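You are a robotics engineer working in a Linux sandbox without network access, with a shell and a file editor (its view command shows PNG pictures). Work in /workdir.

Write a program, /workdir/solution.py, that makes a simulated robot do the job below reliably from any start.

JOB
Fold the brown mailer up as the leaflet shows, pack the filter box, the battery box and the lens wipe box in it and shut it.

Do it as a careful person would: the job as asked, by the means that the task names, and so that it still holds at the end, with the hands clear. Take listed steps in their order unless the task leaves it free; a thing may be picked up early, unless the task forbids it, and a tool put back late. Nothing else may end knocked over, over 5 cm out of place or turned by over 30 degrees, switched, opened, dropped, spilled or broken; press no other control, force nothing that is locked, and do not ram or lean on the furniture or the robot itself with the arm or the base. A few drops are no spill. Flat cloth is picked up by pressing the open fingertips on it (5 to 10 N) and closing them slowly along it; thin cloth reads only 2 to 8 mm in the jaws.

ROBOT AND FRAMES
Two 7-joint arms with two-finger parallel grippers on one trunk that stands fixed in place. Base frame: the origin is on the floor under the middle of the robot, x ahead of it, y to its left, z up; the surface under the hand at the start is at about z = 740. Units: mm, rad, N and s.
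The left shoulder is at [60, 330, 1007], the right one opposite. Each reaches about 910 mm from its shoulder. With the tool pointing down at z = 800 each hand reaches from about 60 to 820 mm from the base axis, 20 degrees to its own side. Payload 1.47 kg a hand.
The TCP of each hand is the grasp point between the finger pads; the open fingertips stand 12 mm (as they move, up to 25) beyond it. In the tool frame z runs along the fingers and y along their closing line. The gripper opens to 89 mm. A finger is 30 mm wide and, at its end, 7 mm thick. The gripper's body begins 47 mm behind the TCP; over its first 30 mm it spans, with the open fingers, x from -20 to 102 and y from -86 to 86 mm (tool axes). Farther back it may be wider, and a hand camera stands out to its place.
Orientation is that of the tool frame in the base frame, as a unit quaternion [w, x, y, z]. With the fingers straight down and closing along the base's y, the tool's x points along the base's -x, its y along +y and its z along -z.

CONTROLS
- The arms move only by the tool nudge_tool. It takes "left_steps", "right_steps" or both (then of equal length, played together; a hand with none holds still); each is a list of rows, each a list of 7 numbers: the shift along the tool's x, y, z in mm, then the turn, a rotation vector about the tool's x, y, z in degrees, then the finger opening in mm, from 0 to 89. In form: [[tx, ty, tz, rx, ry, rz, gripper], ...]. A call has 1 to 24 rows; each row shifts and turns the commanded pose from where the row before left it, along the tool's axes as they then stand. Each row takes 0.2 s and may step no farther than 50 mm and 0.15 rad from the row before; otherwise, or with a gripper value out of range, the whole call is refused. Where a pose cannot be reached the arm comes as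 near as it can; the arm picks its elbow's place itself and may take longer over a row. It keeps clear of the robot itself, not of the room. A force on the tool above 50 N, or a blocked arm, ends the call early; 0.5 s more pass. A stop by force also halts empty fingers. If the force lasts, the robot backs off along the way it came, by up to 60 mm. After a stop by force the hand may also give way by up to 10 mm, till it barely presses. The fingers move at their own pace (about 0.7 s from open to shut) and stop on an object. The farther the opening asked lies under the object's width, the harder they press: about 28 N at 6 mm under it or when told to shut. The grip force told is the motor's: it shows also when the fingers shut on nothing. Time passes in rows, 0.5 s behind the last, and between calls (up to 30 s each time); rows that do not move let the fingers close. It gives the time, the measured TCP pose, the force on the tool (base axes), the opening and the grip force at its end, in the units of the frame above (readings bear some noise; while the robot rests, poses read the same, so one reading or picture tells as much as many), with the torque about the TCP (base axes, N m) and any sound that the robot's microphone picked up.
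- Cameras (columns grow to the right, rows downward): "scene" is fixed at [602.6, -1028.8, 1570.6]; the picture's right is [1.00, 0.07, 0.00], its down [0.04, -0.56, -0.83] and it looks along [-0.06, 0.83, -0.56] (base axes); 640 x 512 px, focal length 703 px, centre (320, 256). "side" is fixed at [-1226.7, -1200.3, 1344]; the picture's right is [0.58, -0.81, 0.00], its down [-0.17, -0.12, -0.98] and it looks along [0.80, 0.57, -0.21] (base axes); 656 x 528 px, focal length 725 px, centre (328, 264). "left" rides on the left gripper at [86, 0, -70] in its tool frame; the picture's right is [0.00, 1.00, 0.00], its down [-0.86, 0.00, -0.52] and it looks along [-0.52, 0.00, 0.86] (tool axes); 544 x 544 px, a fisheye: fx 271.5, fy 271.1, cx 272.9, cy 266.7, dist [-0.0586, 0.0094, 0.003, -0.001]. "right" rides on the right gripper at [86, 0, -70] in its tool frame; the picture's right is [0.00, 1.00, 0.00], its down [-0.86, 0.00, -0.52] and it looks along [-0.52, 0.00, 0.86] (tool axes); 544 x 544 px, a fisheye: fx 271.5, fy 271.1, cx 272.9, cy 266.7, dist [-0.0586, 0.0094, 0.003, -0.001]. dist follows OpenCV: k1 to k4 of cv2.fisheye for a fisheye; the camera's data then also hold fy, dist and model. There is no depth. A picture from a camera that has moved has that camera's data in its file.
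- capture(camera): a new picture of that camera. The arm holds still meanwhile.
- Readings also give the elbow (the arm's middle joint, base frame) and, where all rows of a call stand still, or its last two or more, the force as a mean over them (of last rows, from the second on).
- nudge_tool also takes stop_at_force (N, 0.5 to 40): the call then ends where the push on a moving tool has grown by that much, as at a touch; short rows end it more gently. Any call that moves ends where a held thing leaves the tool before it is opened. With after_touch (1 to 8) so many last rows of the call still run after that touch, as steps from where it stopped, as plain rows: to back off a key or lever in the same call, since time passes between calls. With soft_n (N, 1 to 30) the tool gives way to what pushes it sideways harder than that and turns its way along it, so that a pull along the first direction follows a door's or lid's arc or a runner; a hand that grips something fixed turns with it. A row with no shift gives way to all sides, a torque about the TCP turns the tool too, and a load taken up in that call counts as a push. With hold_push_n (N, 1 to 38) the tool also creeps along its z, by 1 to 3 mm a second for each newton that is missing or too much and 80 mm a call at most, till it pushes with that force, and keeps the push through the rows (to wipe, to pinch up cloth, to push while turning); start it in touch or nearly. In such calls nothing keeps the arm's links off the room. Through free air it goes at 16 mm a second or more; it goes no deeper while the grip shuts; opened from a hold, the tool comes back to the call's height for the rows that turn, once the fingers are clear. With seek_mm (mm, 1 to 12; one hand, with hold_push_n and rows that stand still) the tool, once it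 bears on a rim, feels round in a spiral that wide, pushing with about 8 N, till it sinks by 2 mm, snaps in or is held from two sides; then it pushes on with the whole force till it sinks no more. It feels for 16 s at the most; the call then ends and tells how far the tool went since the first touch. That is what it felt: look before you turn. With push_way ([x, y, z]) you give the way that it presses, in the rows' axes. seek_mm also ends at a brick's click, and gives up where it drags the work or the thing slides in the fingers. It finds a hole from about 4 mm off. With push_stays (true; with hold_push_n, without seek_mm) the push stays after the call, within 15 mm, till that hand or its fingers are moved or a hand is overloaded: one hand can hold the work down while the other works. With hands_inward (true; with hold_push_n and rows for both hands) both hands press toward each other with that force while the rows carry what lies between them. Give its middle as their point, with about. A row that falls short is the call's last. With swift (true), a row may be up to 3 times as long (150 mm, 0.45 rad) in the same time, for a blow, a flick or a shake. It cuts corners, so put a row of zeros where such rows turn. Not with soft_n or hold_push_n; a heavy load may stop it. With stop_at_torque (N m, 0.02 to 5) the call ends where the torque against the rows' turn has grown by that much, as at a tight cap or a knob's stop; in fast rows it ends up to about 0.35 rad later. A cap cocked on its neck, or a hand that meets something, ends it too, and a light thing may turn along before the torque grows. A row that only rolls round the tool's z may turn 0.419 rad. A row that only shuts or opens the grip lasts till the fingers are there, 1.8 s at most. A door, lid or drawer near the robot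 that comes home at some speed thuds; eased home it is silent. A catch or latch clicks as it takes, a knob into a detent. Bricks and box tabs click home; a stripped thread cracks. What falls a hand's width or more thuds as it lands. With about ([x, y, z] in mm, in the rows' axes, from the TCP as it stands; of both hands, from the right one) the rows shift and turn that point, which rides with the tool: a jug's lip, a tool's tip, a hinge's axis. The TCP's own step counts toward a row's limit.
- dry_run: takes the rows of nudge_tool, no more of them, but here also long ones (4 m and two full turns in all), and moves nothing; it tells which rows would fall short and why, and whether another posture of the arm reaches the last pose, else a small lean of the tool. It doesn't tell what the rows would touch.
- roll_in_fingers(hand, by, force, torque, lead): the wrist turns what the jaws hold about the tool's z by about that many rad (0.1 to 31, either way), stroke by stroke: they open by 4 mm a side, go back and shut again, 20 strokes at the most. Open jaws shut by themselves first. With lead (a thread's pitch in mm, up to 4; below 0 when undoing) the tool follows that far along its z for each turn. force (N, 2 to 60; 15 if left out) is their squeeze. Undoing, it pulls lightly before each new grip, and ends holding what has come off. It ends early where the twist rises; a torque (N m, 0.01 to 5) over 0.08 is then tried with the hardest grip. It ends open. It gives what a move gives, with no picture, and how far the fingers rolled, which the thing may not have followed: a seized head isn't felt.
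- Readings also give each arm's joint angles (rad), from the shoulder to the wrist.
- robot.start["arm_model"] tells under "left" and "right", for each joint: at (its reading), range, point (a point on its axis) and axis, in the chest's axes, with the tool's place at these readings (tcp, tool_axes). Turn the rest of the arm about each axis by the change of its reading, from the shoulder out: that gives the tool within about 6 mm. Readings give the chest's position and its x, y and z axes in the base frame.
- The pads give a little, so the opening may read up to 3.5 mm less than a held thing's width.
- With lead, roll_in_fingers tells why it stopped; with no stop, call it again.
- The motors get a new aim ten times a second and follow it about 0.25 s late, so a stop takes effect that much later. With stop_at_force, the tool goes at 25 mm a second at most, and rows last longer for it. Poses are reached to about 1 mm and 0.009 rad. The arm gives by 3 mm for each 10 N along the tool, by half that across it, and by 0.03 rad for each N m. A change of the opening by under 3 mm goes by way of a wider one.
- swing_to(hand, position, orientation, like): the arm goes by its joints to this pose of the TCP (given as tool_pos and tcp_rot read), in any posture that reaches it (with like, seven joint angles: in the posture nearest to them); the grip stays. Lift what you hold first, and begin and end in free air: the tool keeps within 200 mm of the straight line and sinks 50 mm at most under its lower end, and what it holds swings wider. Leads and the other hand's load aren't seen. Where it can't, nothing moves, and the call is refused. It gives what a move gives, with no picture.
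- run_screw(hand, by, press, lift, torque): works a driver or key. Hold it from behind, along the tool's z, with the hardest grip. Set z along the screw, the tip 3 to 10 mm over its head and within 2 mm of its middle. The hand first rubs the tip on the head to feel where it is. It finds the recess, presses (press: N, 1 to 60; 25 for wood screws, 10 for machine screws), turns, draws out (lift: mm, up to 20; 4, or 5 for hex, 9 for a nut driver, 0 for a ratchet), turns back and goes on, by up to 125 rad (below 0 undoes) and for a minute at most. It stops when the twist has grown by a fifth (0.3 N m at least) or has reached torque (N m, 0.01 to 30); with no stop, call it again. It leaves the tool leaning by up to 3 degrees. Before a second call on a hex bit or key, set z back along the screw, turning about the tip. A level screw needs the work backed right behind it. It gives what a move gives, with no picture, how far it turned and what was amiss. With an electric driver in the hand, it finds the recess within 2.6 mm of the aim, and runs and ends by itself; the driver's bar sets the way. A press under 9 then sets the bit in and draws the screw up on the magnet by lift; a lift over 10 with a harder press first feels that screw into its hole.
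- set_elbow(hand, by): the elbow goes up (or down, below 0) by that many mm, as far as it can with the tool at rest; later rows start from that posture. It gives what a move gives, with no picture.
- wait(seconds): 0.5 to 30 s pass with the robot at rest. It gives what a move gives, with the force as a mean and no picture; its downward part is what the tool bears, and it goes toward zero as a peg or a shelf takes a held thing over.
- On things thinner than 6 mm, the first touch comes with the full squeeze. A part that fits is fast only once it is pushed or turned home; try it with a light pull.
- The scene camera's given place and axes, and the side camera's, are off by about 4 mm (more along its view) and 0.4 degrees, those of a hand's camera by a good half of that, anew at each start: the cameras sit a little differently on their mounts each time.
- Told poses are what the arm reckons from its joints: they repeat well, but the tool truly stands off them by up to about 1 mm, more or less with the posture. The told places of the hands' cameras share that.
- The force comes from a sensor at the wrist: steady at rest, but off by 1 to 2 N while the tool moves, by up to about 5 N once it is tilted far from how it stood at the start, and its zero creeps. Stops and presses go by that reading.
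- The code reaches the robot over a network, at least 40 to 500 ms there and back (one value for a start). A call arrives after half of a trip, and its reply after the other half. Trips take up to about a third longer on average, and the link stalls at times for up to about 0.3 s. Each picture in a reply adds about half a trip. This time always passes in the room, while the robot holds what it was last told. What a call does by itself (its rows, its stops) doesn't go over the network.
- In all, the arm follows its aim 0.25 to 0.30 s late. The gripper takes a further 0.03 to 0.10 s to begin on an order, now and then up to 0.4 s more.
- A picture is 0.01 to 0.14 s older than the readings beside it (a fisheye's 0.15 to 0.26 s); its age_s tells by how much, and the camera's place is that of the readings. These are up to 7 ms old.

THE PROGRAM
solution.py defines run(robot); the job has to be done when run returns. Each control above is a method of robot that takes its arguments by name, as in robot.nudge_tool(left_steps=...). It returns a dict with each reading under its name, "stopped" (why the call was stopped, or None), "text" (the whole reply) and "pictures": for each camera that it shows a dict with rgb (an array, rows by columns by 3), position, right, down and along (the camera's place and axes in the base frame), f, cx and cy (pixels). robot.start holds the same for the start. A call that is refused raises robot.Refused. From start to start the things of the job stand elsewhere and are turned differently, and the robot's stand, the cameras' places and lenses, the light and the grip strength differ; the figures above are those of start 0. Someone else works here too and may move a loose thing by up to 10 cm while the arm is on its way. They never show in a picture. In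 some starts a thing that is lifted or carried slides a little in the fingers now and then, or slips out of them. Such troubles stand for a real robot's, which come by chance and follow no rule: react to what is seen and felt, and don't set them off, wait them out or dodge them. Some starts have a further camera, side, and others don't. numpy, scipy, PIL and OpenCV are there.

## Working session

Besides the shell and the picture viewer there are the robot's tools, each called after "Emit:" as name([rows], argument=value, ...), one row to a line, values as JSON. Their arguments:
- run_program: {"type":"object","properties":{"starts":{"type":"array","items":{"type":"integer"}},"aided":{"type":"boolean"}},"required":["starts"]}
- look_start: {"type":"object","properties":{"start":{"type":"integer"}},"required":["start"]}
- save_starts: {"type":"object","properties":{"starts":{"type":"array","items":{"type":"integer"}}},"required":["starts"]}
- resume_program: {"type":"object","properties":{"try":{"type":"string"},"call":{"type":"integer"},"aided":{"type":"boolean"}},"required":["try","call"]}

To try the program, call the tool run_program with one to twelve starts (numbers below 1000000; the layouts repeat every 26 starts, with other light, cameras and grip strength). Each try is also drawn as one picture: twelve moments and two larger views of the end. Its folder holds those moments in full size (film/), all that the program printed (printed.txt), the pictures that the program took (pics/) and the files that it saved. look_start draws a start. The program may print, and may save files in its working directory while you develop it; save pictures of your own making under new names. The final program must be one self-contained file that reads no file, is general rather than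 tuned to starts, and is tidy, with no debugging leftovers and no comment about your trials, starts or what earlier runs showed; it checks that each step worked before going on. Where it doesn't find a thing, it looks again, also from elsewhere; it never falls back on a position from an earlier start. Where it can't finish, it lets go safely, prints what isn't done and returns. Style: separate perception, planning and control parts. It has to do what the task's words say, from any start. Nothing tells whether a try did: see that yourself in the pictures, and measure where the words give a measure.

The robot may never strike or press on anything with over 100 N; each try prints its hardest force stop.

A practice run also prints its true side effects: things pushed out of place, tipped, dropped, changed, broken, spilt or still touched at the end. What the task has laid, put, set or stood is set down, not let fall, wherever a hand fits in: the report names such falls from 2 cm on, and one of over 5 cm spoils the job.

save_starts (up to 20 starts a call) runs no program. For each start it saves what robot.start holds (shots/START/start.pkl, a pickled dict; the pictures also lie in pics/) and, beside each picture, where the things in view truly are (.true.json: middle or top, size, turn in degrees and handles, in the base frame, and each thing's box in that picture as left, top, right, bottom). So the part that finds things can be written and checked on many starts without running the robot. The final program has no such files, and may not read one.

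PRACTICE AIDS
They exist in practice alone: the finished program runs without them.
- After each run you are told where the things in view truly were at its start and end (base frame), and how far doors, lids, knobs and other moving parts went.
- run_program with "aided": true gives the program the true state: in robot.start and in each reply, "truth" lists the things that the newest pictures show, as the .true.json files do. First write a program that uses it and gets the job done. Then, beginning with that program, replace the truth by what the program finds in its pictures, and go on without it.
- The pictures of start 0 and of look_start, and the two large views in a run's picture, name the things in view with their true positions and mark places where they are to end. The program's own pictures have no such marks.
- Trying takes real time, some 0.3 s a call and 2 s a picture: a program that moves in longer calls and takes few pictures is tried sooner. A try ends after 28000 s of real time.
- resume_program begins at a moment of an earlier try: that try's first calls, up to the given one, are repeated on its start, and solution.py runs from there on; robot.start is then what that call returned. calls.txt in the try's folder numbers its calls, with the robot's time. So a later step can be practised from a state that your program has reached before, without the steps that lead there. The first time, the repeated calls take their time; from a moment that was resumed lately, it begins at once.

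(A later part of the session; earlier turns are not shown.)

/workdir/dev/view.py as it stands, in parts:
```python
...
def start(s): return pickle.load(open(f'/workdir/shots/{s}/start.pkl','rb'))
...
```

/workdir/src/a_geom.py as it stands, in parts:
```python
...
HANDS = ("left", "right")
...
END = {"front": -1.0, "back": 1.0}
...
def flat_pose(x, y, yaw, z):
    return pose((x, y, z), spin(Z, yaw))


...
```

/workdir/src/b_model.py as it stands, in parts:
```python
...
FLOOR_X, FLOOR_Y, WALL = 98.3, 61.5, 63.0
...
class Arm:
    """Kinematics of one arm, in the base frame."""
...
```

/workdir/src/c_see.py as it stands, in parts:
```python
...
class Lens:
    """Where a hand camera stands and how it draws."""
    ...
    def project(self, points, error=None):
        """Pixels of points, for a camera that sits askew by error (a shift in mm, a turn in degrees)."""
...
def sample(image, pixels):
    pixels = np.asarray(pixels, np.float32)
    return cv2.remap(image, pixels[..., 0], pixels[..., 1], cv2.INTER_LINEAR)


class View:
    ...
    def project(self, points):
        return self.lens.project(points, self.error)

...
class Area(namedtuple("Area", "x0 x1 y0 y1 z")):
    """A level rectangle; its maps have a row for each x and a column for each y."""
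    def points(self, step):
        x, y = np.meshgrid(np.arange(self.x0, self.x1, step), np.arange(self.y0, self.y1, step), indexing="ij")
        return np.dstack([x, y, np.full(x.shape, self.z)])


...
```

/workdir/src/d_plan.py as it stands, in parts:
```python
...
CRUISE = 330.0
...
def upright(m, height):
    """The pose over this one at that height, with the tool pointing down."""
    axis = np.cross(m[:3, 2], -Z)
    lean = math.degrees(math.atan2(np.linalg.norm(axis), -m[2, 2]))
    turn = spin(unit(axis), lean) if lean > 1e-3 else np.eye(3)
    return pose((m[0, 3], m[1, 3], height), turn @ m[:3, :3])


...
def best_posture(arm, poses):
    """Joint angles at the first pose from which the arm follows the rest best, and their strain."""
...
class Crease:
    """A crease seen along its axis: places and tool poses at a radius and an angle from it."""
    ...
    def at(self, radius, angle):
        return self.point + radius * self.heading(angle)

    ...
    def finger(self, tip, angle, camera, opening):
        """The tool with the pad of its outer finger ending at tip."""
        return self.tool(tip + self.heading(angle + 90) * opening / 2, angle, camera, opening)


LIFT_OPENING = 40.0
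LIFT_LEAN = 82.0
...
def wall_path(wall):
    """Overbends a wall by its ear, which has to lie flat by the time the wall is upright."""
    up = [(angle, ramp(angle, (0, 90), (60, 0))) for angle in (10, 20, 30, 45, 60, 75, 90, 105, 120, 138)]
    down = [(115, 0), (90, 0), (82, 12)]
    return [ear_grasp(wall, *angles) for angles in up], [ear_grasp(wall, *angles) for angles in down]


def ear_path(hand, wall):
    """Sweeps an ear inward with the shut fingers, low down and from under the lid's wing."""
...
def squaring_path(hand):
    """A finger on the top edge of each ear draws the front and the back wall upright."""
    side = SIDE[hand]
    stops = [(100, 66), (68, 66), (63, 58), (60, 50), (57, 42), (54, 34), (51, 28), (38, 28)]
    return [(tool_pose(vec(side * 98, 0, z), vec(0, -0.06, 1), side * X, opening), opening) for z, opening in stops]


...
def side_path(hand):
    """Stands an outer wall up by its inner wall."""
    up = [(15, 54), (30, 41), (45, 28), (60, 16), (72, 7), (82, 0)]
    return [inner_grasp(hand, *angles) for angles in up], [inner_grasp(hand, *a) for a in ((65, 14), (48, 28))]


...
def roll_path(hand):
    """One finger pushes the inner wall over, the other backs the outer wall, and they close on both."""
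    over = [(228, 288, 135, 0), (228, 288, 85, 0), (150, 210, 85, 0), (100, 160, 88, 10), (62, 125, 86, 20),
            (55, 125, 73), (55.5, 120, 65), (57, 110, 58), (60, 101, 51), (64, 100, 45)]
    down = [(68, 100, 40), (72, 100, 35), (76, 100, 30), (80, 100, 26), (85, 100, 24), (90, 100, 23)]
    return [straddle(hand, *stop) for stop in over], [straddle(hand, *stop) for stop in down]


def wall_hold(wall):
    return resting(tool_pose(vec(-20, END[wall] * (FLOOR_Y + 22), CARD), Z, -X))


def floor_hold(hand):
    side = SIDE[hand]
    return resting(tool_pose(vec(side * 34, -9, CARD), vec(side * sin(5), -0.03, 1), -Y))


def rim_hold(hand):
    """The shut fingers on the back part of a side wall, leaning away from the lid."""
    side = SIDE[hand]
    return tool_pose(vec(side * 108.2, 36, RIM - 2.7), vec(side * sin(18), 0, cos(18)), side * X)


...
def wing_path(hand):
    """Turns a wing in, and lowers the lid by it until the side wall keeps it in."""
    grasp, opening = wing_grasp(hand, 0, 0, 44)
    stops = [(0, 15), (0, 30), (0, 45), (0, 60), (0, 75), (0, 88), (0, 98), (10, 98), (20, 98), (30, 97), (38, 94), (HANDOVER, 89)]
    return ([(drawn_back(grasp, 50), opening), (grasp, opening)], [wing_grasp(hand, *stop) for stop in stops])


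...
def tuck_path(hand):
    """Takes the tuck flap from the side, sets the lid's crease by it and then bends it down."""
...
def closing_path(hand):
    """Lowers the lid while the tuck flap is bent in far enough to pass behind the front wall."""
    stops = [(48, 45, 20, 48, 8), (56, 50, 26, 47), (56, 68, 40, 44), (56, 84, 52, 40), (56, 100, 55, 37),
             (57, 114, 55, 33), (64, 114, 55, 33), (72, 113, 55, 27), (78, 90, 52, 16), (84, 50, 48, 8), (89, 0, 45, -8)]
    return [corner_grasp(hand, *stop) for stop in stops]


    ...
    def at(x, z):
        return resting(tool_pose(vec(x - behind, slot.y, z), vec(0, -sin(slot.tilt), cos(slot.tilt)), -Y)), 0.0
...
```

View /workdir/start0/pics/000_scene.png

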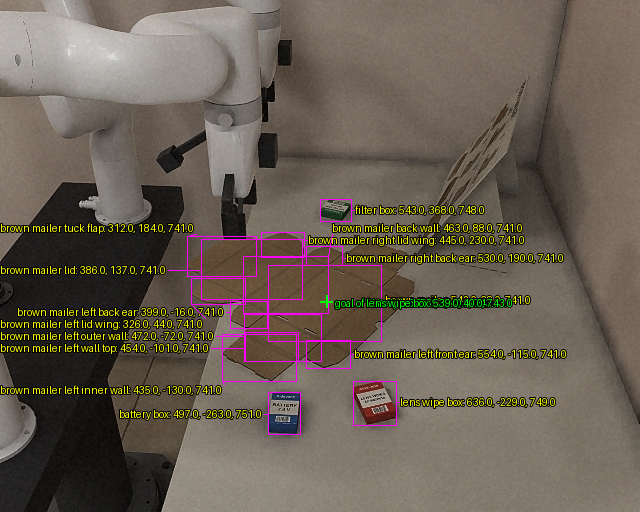

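View /workdir/shots/8/pics/000_right.png

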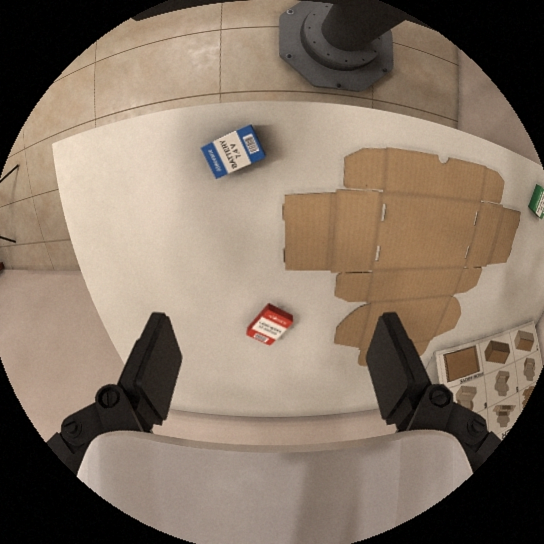

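```bash
cd /workdir; cat /tmp/c1.py; cat dev/view.py; ls shots/8 shots/8/pics; cat shots/8/pics/000_scene.true.json | head -c 3000; cat dev/x2.py; ls runs | tail -5
```

```text
exec(open('/workdir/dev/view.py').read())
import json
np.set_printoptions(precision=2)
def truth(s):
    t={}
    for c in ('scene','left','right'):
        for x in json.load(open(f'/workdir/shots/{s}/pics/000_{c}.true.json'))['things']: t.setdefault(x['name'],x)
    return t
ims=[]
for s in range(26):
    S=start(s); t=truth(s); out=[]
    for h in HANDS:
        v=View(h,S['pictures'][h],None); L=np.log(v.rgb)
        for n in ('brown mailer','filter box','battery box','lens wipe box'):
            F=flat_pose(*t[n]['centre'][:2],t[n]['yaw'],t[n]['foot_top_z'][1]); a,b,_=t[n]['size']
            P=carry(F,np.array([[[x*a/2,y*b*.43,0] for x in np.linspace(-.7,.7,9) for y in(-1,1)]])); u=v.project(P); ok=sample(v.clear,u)>.99
            if ok.sum()>8 and (n[:2]=='br' and h=='right' or (n[0]=='f')==(h=='left') and n[:2]!='br'):
                c=np.median(sample(L,u)[ok],0); out.append('%s rb%.2f gb%.2f v%.2f'%(n[:3],c[0]-c[2],c[1]-c[2],np.exp(c[1])))
        if s in(0,3,10,21):
            o=np.clip(v.rgb*170,0,255).astype(np.uint8)
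            for k,col in zip(TINTS,((255,200,0),(255,0,0),(0,0,255),(0,255,0))): o[v.mask(k)>0]=col
            o[v.clear==0]//=2; ims.append(cv2.resize(o[:440,:,::-1],(408,330)))
    if s%2==0: print(s,*out,sep=' | ')
cv2.imwrite('/workdir/pics/a.png',np.vstack([np.hstack(ims[:4]),np.hstack(ims[4:])]))
"""offline clearance model and drawing"""
import sys,pickle; sys.path.insert(0,'/workdir/dev')
exec(''.join(open('/workdir/src/'+f).read() for f in ('a_geom.py','b_model.py','c_see.py','d_plan.py')))
np.set_printoptions(suppress=True,precision=1,linewidth=170)
from scipy.spatial import ConvexHull, cKDTree
def boxp(x0,x1,y0,y1,z0,z1): return np.array([[x,y,z] for x in(x0,x1) for y in(y0,y1) for z in(z0,z1)],float)
def grip_parts(w):
    t=tip_reach(w); P={}
    for s in(-1,1):
        h=w/2
        P['fin%d'%s]=np.vstack([boxp(-15,15,h,h+7,t-1,t),boxp(-16,16,h,h+23,t-38,t-37)])*[1,s,1]
        P['kn%d'%s]=np.vstack([boxp(-16,16,h+2,h+23,t-40,t-38),boxp(-14,14,h+10,h+33,t-67,t-56)])*[1,s,1]
        P['lk%d'%s]=np.vstack([boxp(-8,8,h+20,h+46-4*w/89,t-67,t-60),boxp(-8,8,30,45+20*w/89,-95,-85)])*[1,s,1]
    P['body']=np.vstack([boxp(-20,28,-42,42,-48,-47),boxp(-30,34,-50,50,-90,-89),boxp(-37,37,-38,38,-150,-149)])
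    P['cam']=np.array([[x,y,z] for x,z in((76,-76),(102,-61),(114,-85),(88,-100)) for y in(-16,16)],float)
    P['arm']=np.array([[x,y,z] for x,z in((38,-115),(38,-126),(86,-98),(82,-88)) for y in(-8,8)],float)
    P['box']=boxp(-58,-30,-17,17,-120,-77)
    P['wrist']=np.array([[42*cos(a),42*sin(a),z] for a in range(0,360,45) for z in(-150,-290)])
    return P
_c={}
def hull_pts(V,d=4):
    H=ConvexHull(V); out=[]
    for s in H.simplices:
        a,b,c=V[s]; n=int(max(np.linalg.norm(a-b),np.linalg.norm(a-c),np.linalg.norm(b-c))/d)+1
        i,j=np.meshgrid(np.arange(n+1),np.arange(n+1)); m=i+j<=n
        out.append(a+(b-a)*(i[m]/n)[:,None]+(c-a)*(j[m]/n)[:,None])
    o=np.vstack(out); return o[np.unique((o/d*1.3).round(),axis=0,return_index=True)[1]]
def grip_cloud(w):
    k=round(w/2)
    if k not in _c:
        P=grip_parts(2*k); L=[(n,hull_pts(v,2.5 if n[:3]=='fin' else 5)) for n,v in P.items()]
        _c[k]=(np.vstack([p for n,p in L]),np.array([n for n,p in L for _ in p]))
    return _c[k]
_p={}
def panel_pts(n):
    if n not in _p:
        o=np.array(PANELS[n][3],np.float32); lo,hi=o.min(0),o.max(0)
        G=[(x,y,MID) for x in np.linspace(lo[0],hi[0],int((hi[0]-lo[0])/3)+2) for y in np.linspace(lo[1],hi[1],int((hi[1]-lo[1])/3)+2) if cv2.pointPolygonTest(o,(float(x),float(y)),True)>-0.5]
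        _p[n]=np.array(G)
    return _p[n]
def clear(tools,folds,lim=8):
    """tools: [(T,w)] in mailer frame -> {pair: distance} under lim"""
    res={}; C=[]
    for i,(T,w) in enumerate(tools):
        p,l=grip_cloud(w); q=carry(T,p); C.append((q,l)); tr=cKDTree(q)
        for part in set(l):
            z=q[l==part,2].min()
            if z<lim and part[:3]!='fin': res[f'{i}{part}-table']=z
        for n in PANELS:
            d,j=tr.query(carry(panel_pose(n,folds),panel_pts(n)),distance_upper_bound=lim+1.5)
            m=np.isfinite(d)
            for dd,jj in zip(d[m],j[m]):
                k=f'{i}{l[jj]}-{n}'; res[k]=min(res.get(k,99),dd-1.5)
    if len(C)==2:
        d,j=cKDTree(C[0][0]).query(C[1][0]); k=d.argmin()
        if d[k]<40: res[f'HH {C[0][1][j[k]]}-{C[1][1][k]}']=d[k]
    return res
def draw(tools,folds,views=((0,0),(90,0),(0,89.9),(35,30)),S=0.9,size=420,ctr=(0,30,110)):
    F=[]
    for n in PANELS:
        o=np.array(PANELS[n][3],float); F.append((carry(panel_pose(n,folds),np.c_[o,np.full(len(o),MID)]),(90,140,190),1))
    for i,(T,w) in enumerate(tools):
        for n,v in grip_parts(w).items():
            q=carry(T,v)
            for s in ConvexHull(v).simplices: F.append((q[s],((200,120,120),(120,190,120))[i] if n in('body','wrist') else (90,90,90),0))
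    ims=[]
    for az,el in views:
        R=spin(X,el)@spin(Z,-az); im=np.full((size,size,3),255,np.uint8)
        G=[((q-ctr)@R.T,c,e) for q,c,e in F]
        if el==0: cv2.line(im,(0,int(size/2+ctr[2]*S)),(size,int(size/2+ctr[2]*S)),(0,0,0))
        for q,c,e in sorted(G,key=lambda g:-g[0][:,1].mean()):
            n=np.cross(q[1]-q[0],q[2]-q[0]); sh=0.65+0.35*abs(n@unit(vec(.3,-.8,.5)))/(np.linalg.norm(n)+1e-9)
            uv=(np.c_[q[:,0],-q[:,2]]*S+size/2).astype(np.int32); cv2.fillPoly(im,[uv],tuple(x*sh for x in c))
        for q,c,e in G:
            if e: cv2.polylines(im,[(np.c_[q[:,0],-q[:,2]]*S+size/2).astype(np.int32)],True,(0,0,160),1)
        ims.append(im)
    return np.hstack(ims)
def start(s): return pickle.load(open(f'/workdir/shots/{s}/start.pkl','rb'))
def show(res): return ' '.join(f'{k}:{v:.0f}' for k,v in sorted(res.items(),key=lambda x:x[1]))
S8=start(8); ARM={h:Arm(S8,h) for h in HANDS}; M8=flat_pose(519.3,-2.6,-87.8,740)
def feas(h,poses,M=M8,verbose=False):
    P=[M@p for p in poses]; P=[upright(P[0],740+CRUISE)]+P
    j,c=best_posture(ARM[h],P)
    if j is None: print(h,'no posture'); return
    np.set_printoptions(precision=2); J=[]; q=j
    for g in steps_along(P):
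        q,m=ARM[h].solve(g,q); J.append(np.r_[q,np.linalg.svd(ARM[h].reach(q)[2],compute_uv=False)[-1],ARM[h].forward(q)[1][2:,1].max()])
    J=np.array(J); print(h,'cost %.2f'%c,'min',J.min(0),'max',J.max(0))
    if verbose: print(J)
    np.set_printoptions(precision=1)
shots/8:
pics
start.pkl

shots/8/pics:
000_left.json
000_left.png
000_left.true.json
000_right.json
000_right.png
000_right.true.json
000_scene.json
000_scene.png
000_scene.true.json
000_side.json
000_side.png
000_side.true.json
{"time_s": 0.0, "things": [{"name": "brown mailer", "centre": [519.0, -3.0, 741.0], "size": [196.0, 123.0, 3.0], "yaw": -88.0, "tilt": 0, "foot_top_z": [740.0, 743.0], "box": [236, 232, 336, 329]}, {"name": "filter box", "centre": [422.0, 283.0, 748.0], "size": [54.0, 54.0, 17.0], "yaw": 164.0, "tilt": 0, "foot_top_z": [740.0, 757.0], "box": [296, 153, 329, 181]}, {"name": "brown mailer inside", "top": [523.0, -2.0, 743.0], "size": [152.0, 96.0], "yaw": -88.0}, {"name": "battery box", "centre": [412.0, -294.0, 751.0], "size": [44.0, 64.0, 22.0], "yaw": -157.0, "tilt": 0, "foot_top_z": [740.0, 762.0], "box": [133, 354, 170, 395]}, {"name": "lens wipe box", "centre": [686.0, -254.0, 749.0], "size": [48.0, 68.0, 18.0], "yaw": 56.0, "tilt": 0, "foot_top_z": [740.0, 758.0], "box": [276, 402, 320, 454]}, {"name": "brown mailer right inner wall", "centre": [526.0, -202.0, 741.0], "handles": [[527.0, -225.0, 741.0]], "moves": "turns", "axis": [-1.0, -0.04, 0.0], "pivot": [525.0, -171.0, 741.0], "now": 0.0, "shut_open": [90.0, 0.0], "box": [201, 334, 272, 389]}, {"name": "brown mailer right wall top", "centre": [525.0, -167.0, 741.0], "moves": "turns", "axis": [-1.0, -0.04, 0.0], "pivot": [525.0, -164.0, 741.0], "now": 0.0, "shut_open": [90.0, 0.0], "box": [218, 332, 274, 360]}, {"name":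 "brown mailer right front ear", "centre": [432.0, -128.0, 741.0], "handles": [[437.0, -150.0, 741.0]], "moves": "turns", "axis": [-1.0, -0.04, 0.0], "pivot": [429.0, -101.0, 741.0], "now": -0.0, "shut_open": [90.0, 0.0], "box": [200, 291, 235, 326]}, {"name": "brown mailer right outer wall", "centre": [524.0, -133.0, 741.0], "moves": "turns", "axis": [-1.0, -0.04, 0.0], "pivot": [523.0, -101.0, 741.0], "now": 0.0, "shut_open": [90.0, 0.0], "box": [217, 304, 292, 359]}, {"name": "brown mailer right back ear", "centre": [615.0, -122.0, 741.0], "handles": [[612.0, -144.0, 741.0]], "moves": "turns", "axis": [-1.0, -0.04, 0.0], "pivot": [616.0, -94.0, 741.0], "now": 0.0, "shut_open": [90.0, 0.0], "box": [280, 329, 321, 364]}, {"name": "brown mailer left front ear", "centre": [423.0, 116.0, 741.0], "handles": [[426.0, 139.0, 741.0]], "moves": "turns", "axis": [1.0, 0.04, 0.0], "pivot": [422.0, 89.0, 741.0], "now": -0.0, "shut_open": [90.0, 0.0], "box": [258, 207, 293, 232]}, {"name": "brown mailer front wall", "centre": [426.0, -6.0, 741.0], "moves": "turns", "axis": [-0.04, 1.0, 0.0], "pivot": [458.0, -5.0, 741.0], "now": 0.0, "shut_open": [90.0, 0.0], "box": [209, 222, 283, 303]}, {"name": "brown mailer left outer wall", "centre": [515.0, 127.0, 741.0], "moves": "turns", "axis": [1.0, 0.04, 0.0], "pivot": [516.0, 96.0, 741.0], "now": 0.0, "shut_open": [90.0, 0.0], "box": [283, 211, 349, 252]}, {"name": "brown mailer left wall top", "centre": [513.0, 162.0, 741.0], "moves": "turns", "axis": [1.0, 0.04, 0.0], "pivot": [513.0, 159.0, 741.0], "now": 0.0, "shut_open": [90.0, 0.0], "box": [299, 209, 348, 230]}, {"name": "brown mailer left inner wall", "centre": [512.0, 196.0, 741.0def run(robot):
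    job=begin(robot); b=job.body; job.ease=0
    try:
        F=job.frame
        def rel(tag):
            t=robot.capture(camera='scene')['truth']; m=[x for x in t if x['name']=='brown mailer'][0]
            want=b.aim['right']@inverse(spot); print(tag,m['centre'],m['yaw'],'want',want[:2,3],'%.0f'%yaw_of(want),b.force('right'),b.width('right'),angles(t))
        T=20; spot=tool_pose(vec(92-15*cos(T),0,CARD-1+15*sin(T)),vec(sin(T),0,cos(T)),X,72.0)
        job.come('right',[(spot,72.0)])
        job.go('right',[(shifted(spot,8*Z),72.0)])
        b.touch('right',F@shifted(spot,-6*Z)); job.note('touch',job.where('right')[:3,3]-spot[:3,3])
        b.bear_down('right',4,3); rel('pressed')
        def drag(goals,n):
            z=b.aim['right'][2,3]; path=[]
            for G in goals:
                m=G@spot; m[2,3]=z; path.append((m,None))
            b.work('right',path[-1:],step=10,turn=4,hold_push_n=4,push_way=[float(v) for v in -b.aim['right'][2,:3]]) if len(path)==1 else print(b.move({'right':path},step=10,turn=4,hold_push_n=4,push_way=[float(v) for v in -b.aim['right'][2,:3]]))
        x,y,a=F[0,3],F[1,3],yaw_of(F)
        drag([flat_pose(x,y+60,a,740)],10); rel('slid')
        drag([flat_pose(x,y+60,a-k,740) for k in range(5,36,5)],10); rel('turned')
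        drag([flat_pose(x,y+60,a-35+k,740) for k in range(5,36,5)],5); rel('back')
        drag([flat_pose(x+40,y,a,740)],5); rel('slid')
        job.rise('right'); rel('up')
        for h in HANDS:
            g=tool_pose(vec(470,-SIDE[h]*170,740+CRUISE),Z,X,OPEN)
            b.swing(h,g,best_posture(b.arms[h],[g])[0])
        b.together({h:[(b.aim[h],OPEN)] for h in HANDS})
        shot(job,'left','right')
    except Trouble as e: print('TROUBLE',e); shot(job,'scene','right','left')
049_start8
050_start8
051_start8
052_start8
053_start8
```

```bash
cd /workdir; cat > /tmp/fm.py <<'E'
exec(open('/workdir/dev/view.py').read())
import time,sys
def paths():
    P={}
    for w in END:
        e=END[w]; c=Crease(f"right {w} ear", along=e*(FLOOR_Y+26))
        P['hold '+w]=('left',[wall_hold(w)])
        P['wall '+w]=('right',[c.finger(c.at(c.reach+8,0),LIFT_LEAN,e*Y,LIFT_OPENING)[0]]+[m for m,_ in wall_path(w)[0]])
    for h in HANDS:
        P['floor '+h[0]]=(h,[floor_hold(h)])
        for w in END: P[f'ear {h[0]}{w[0]}']=(h,[m for m,_ in ear_path(h,w)[0]])
        c=Crease(f"{h} inner"); P['side '+h[0]]=(h,[c.finger(c.at(c.reach+8,0),LIFT_LEAN,Y,LIFT_OPENING)[0]]+[m for m,_ in side_path(h)[0]])
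        a,b=roll_path(h); P['roll '+h[0]]=(h,[m for m,_ in a+b])
        a,b=wing_path(h); P['wing '+h[0]]=(h,[m for m,_ in a+b])
    P['square']=('left',[m for m,_ in squaring_path('left')])
    a,b,c,d=tuck_path('right'); P['tuck']=('right',[m for m,_ in a+b+c])
    P['rim']=('left',[rim_hold('left')]); P['close']=('right',[m for m,_ in closing_path('right')])
    return P
if __name__=='__main__':
  P=paths()
  for x in eval(sys.argv[1]):
    for y in (-140,-70,0):
        M=flat_pose(x,y,-90,740); o=[]; t=time.time()
        for n,(h,p) in P.items():
            q=[M@m for m in p]; c=best_posture(ARM[h],[upright(q[0],740+CRUISE)]+q)[1]
            if c>1.0: o.append('%s:%.1f'%(n,c))
        print(x,y,'%.0fs'%(time.time()-t),*o,sep=' | ',flush=True)
E
python3 /tmp/fm.py "(430,490,555)" > /tmp/f1.txt & python3 /tmp/fm.py "(460,520,540)" > /tmp/f2.txt; wait; sort -n /tmp/f1.txt /tmp/f2.txt
python3 - <<'E'
exec(open('/workdir/dev/view.py').read())
for s in range(0,26,3):
    S=start(s); print(s,Arm(S,'left').points[0],Arm(S,'right').points[0],S['chest position'],np.round(S['left_tool_pos']),np.round(S['right_tool_pos']),list(S['pictures']))
E
```

```text
430 | -140 | 5s | wall front:3.3 | hold back:3.3 | wall back:1.8 | ear rb:1.7 | wing r:2.8
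430 | -70 | 5s | wall front:2.8 | wall back:2.2 | ear lf:1.9 | roll l:1.2 | ear rf:1.7 | ear rb:1.9 | wing r:1.7
430 | 0 | 5s | wall front:2.1 | wall back:2.4 | ear lf:2.4 | roll l:1.8 | ear rf:2.2 | ear rb:1.6
460 | -140 | 5s | wall front:1.9 | hold back:inf | wall back:2.4 | ear rb:1.1 | wing r:3.1
460 | -70 | 5s | wall front:2.1 | hold back:1.4 | wall back:2.7 | roll l:1.2 | wing r:2.2
460 | 0 | 5s | wall front:2.2 | wall back:2.3 | ear lf:1.2 | roll l:2.0 | wing l:1.0 | ear rf:1.2
490 | -140 | 5s | wall front:1.4 | hold back:inf | wall back:1.9 | ear lb:1.6 | wing r:3.6
490 | -70 | 5s | wall front:1.9 | hold back:3.1 | wall back:2.3 | roll l:1.1 | wing r:2.2
490 | 0 | 6s | wall front:3.3 | wall back:2.5 | roll l:1.7 | wing l:1.4 | wing r:1.3
520 | -140 | 5s | wall front:1.3 | hold back:inf | wall back:2.3 | floor l:2.0 | ear lb:2.6 | wing l:1.8 | wing r:2.4 | rim:1.1
520 | -70 | 5s | wall front:1.9 | hold back:inf | wall back:2.6 | ear lb:1.5 | roll l:1.0 | wing r:2.8
520 | 0 | 6s | wall front:2.8 | hold back:2.0 | wall back:2.8 | ear lb:1.1 | roll l:1.5
540 | -140 | 5s | wall front:1.3 | hold back:inf | wall back:2.6 | floor l:3.3 | ear lb:inf | wing l:3.0 | wing r:2.8 | rim:2.0
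540 | -70 | 5s | wall front:2.1 | hold back:inf | wall back:2.8 | ear lb:2.2 | wing l:1.1
540 | 0 | 5s | wall front:1.8 | hold back:3.8 | wall back:2.5 | ear lb:1.4 | roll l:1.4 | ear rb:1.3
555 | -140 | 5s | hold front:1.4 | hold back:inf | wall back:2.7 | floor l:inf | ear lb:inf | wing l:inf | ear rb:1.1 | wing r:2.5 | square:1.5 | rim:3.1
555 | -70 | 5s | wall front:1.0 | hold back:inf | wall back:2.7 | ear lb:3.4 | wing l:1.5 | ear rb:1.2 | wing r:2.2
555 | 0 | 5s | wall front:2.8 | hold back:inf | wall back:2.2 | ear lb:1.8 | roll l:1.4 | ear rb:1.8
0 [  59.8  329.9 1006.9] [  60.  -330.1 1006.9] [-0.1, -0.1, 1006.9] [ 411.  213. 1061.] [ 431. -170. 1051.] ['scene', 'right', 'left', 'side']
3 [  59.8  330.1 1007.1] [  60.  -329.9 1007.1] [-0.1, 0.1, 1007.1] [ 462.   21. 1021.] [ 404. -464. 1083.] ['scene', 'right', 'left', 'side']
6 [  59.8  330.1 1007. ] [  60.  -329.9 1007. ] [-0.1, 0.1, 1007.0] [527. 197. 989.] [ 404. -225. 1046.] ['scene', 'right', 'left', 'side']
9 [  59.8  330.2 1007.1] [  60.  -329.8 1007.1] [-0.1, 0.2, 1007.1] [519. 179. 973.] [ 506. -334.  993.] ['scene', 'right', 'left', 'side']
12 [  59.9  330.1 1007.1] [  60.1 -329.9 1007.1] [0.0, 0.1, 1007.1] [ 440.  143. 1009.] [ 406. -222. 1081.] ['scene', 'right', 'left', 'side']
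15 [  60.   330.  1007.1] [  60.2 -330.  1007.1] [0.1, -0.0, 1007.1] [ 413.  209. 1055.] [ 447. -672. 1024.] ['scene', 'right', 'left', 'side']
18 [  60.   330.  1007.1] [  60.2 -330.  1007.1] [0.1, 0.0, 1007.1] [ 402.  228. 1070.] [ 428. -176. 1033.] ['scene', 'right', 'left', 'side']
21 [  59.9  329.8 1006.9] [  60.1 -330.2 1006.9] [0.0, -0.2, 1006.9] [ 455.  339. 1032.] [ 388.  -46. 1067.] ['scene', 'right', 'left', 'side']
24 [  59.7  330.  1007. ] [  59.9 -330.  1007. ] [-0.2, -0.0, 1007.0] [ 391.  247. 1070.] [ 366. -139. 1079.] ['scene', 'right', 'left', 'side']
```

```bash
cd /workdir; cat > /tmp/o1.py <<'E'
exec(open('/workdir/dev/view.py').read())
import sys
A=Area(150.,1150.,-750.,750.,740.)
ims=[]
for s in eval(sys.argv[1]):
    S=start(s); P=A.points(3.5)
    l=Lens(S['pictures']['scene']); o=sample(S['pictures']['scene']['rgb'],l.project(P)).astype(np.float32); o*=170/np.percentile(o[100:200,50:200].reshape(-1,3),60,axis=0)
    o=np.clip(o,0,255).astype(np.uint8)[::-1,::-1,::-1].copy()
    for x in range(200,1101,100): cv2.line(o,(0,int((1150-x)/3.5)),(8 if x!=500 else 20,int((1150-x)/3.5)),(0,0,255))
    for y in range(-700,701,100): cv2.line(o,(int((750-y)/3.5),0),(int((750-y)/3.5),8 if y else 20),(0,0,255))
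    cv2.putText(o,str(s),(380,20),0,.6,(0,255,255),2); ims.append(o)
cv2.imwrite('/workdir/pics/a.png',np.vstack([np.hstack(ims[i:i+3]) for i in range(0,len(ims),3)]))
E
python3 /tmp/o1.py "range(0,12)"
```

```text
(no output)
```

View /workdir/pics/a.png

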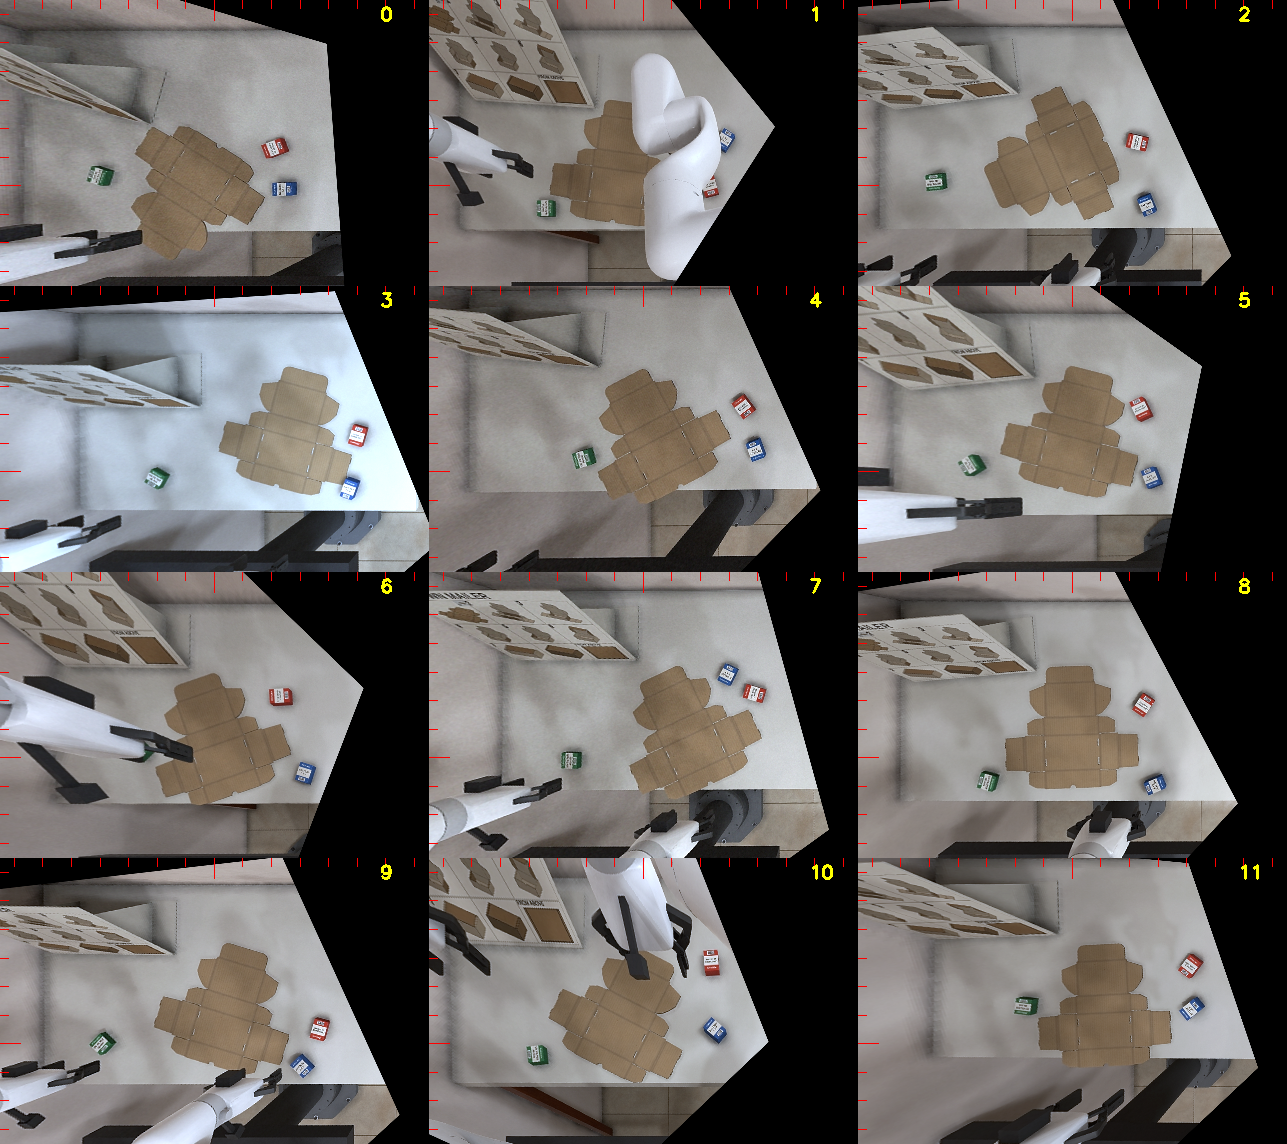

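```bash
cd /workdir; sed -i 's/ims.append(o)/ims.append(o[20:,30:380])/; s/(380,20)/(340,45)/; s/ims\[i:i+3\]/ims[i:i+4]/; s/len(ims),3/len(ims),4/' /tmp/o1.py; python3 /tmp/o1.py "list(range(12,26))+[0,2]"
```

```text
(no output)
```

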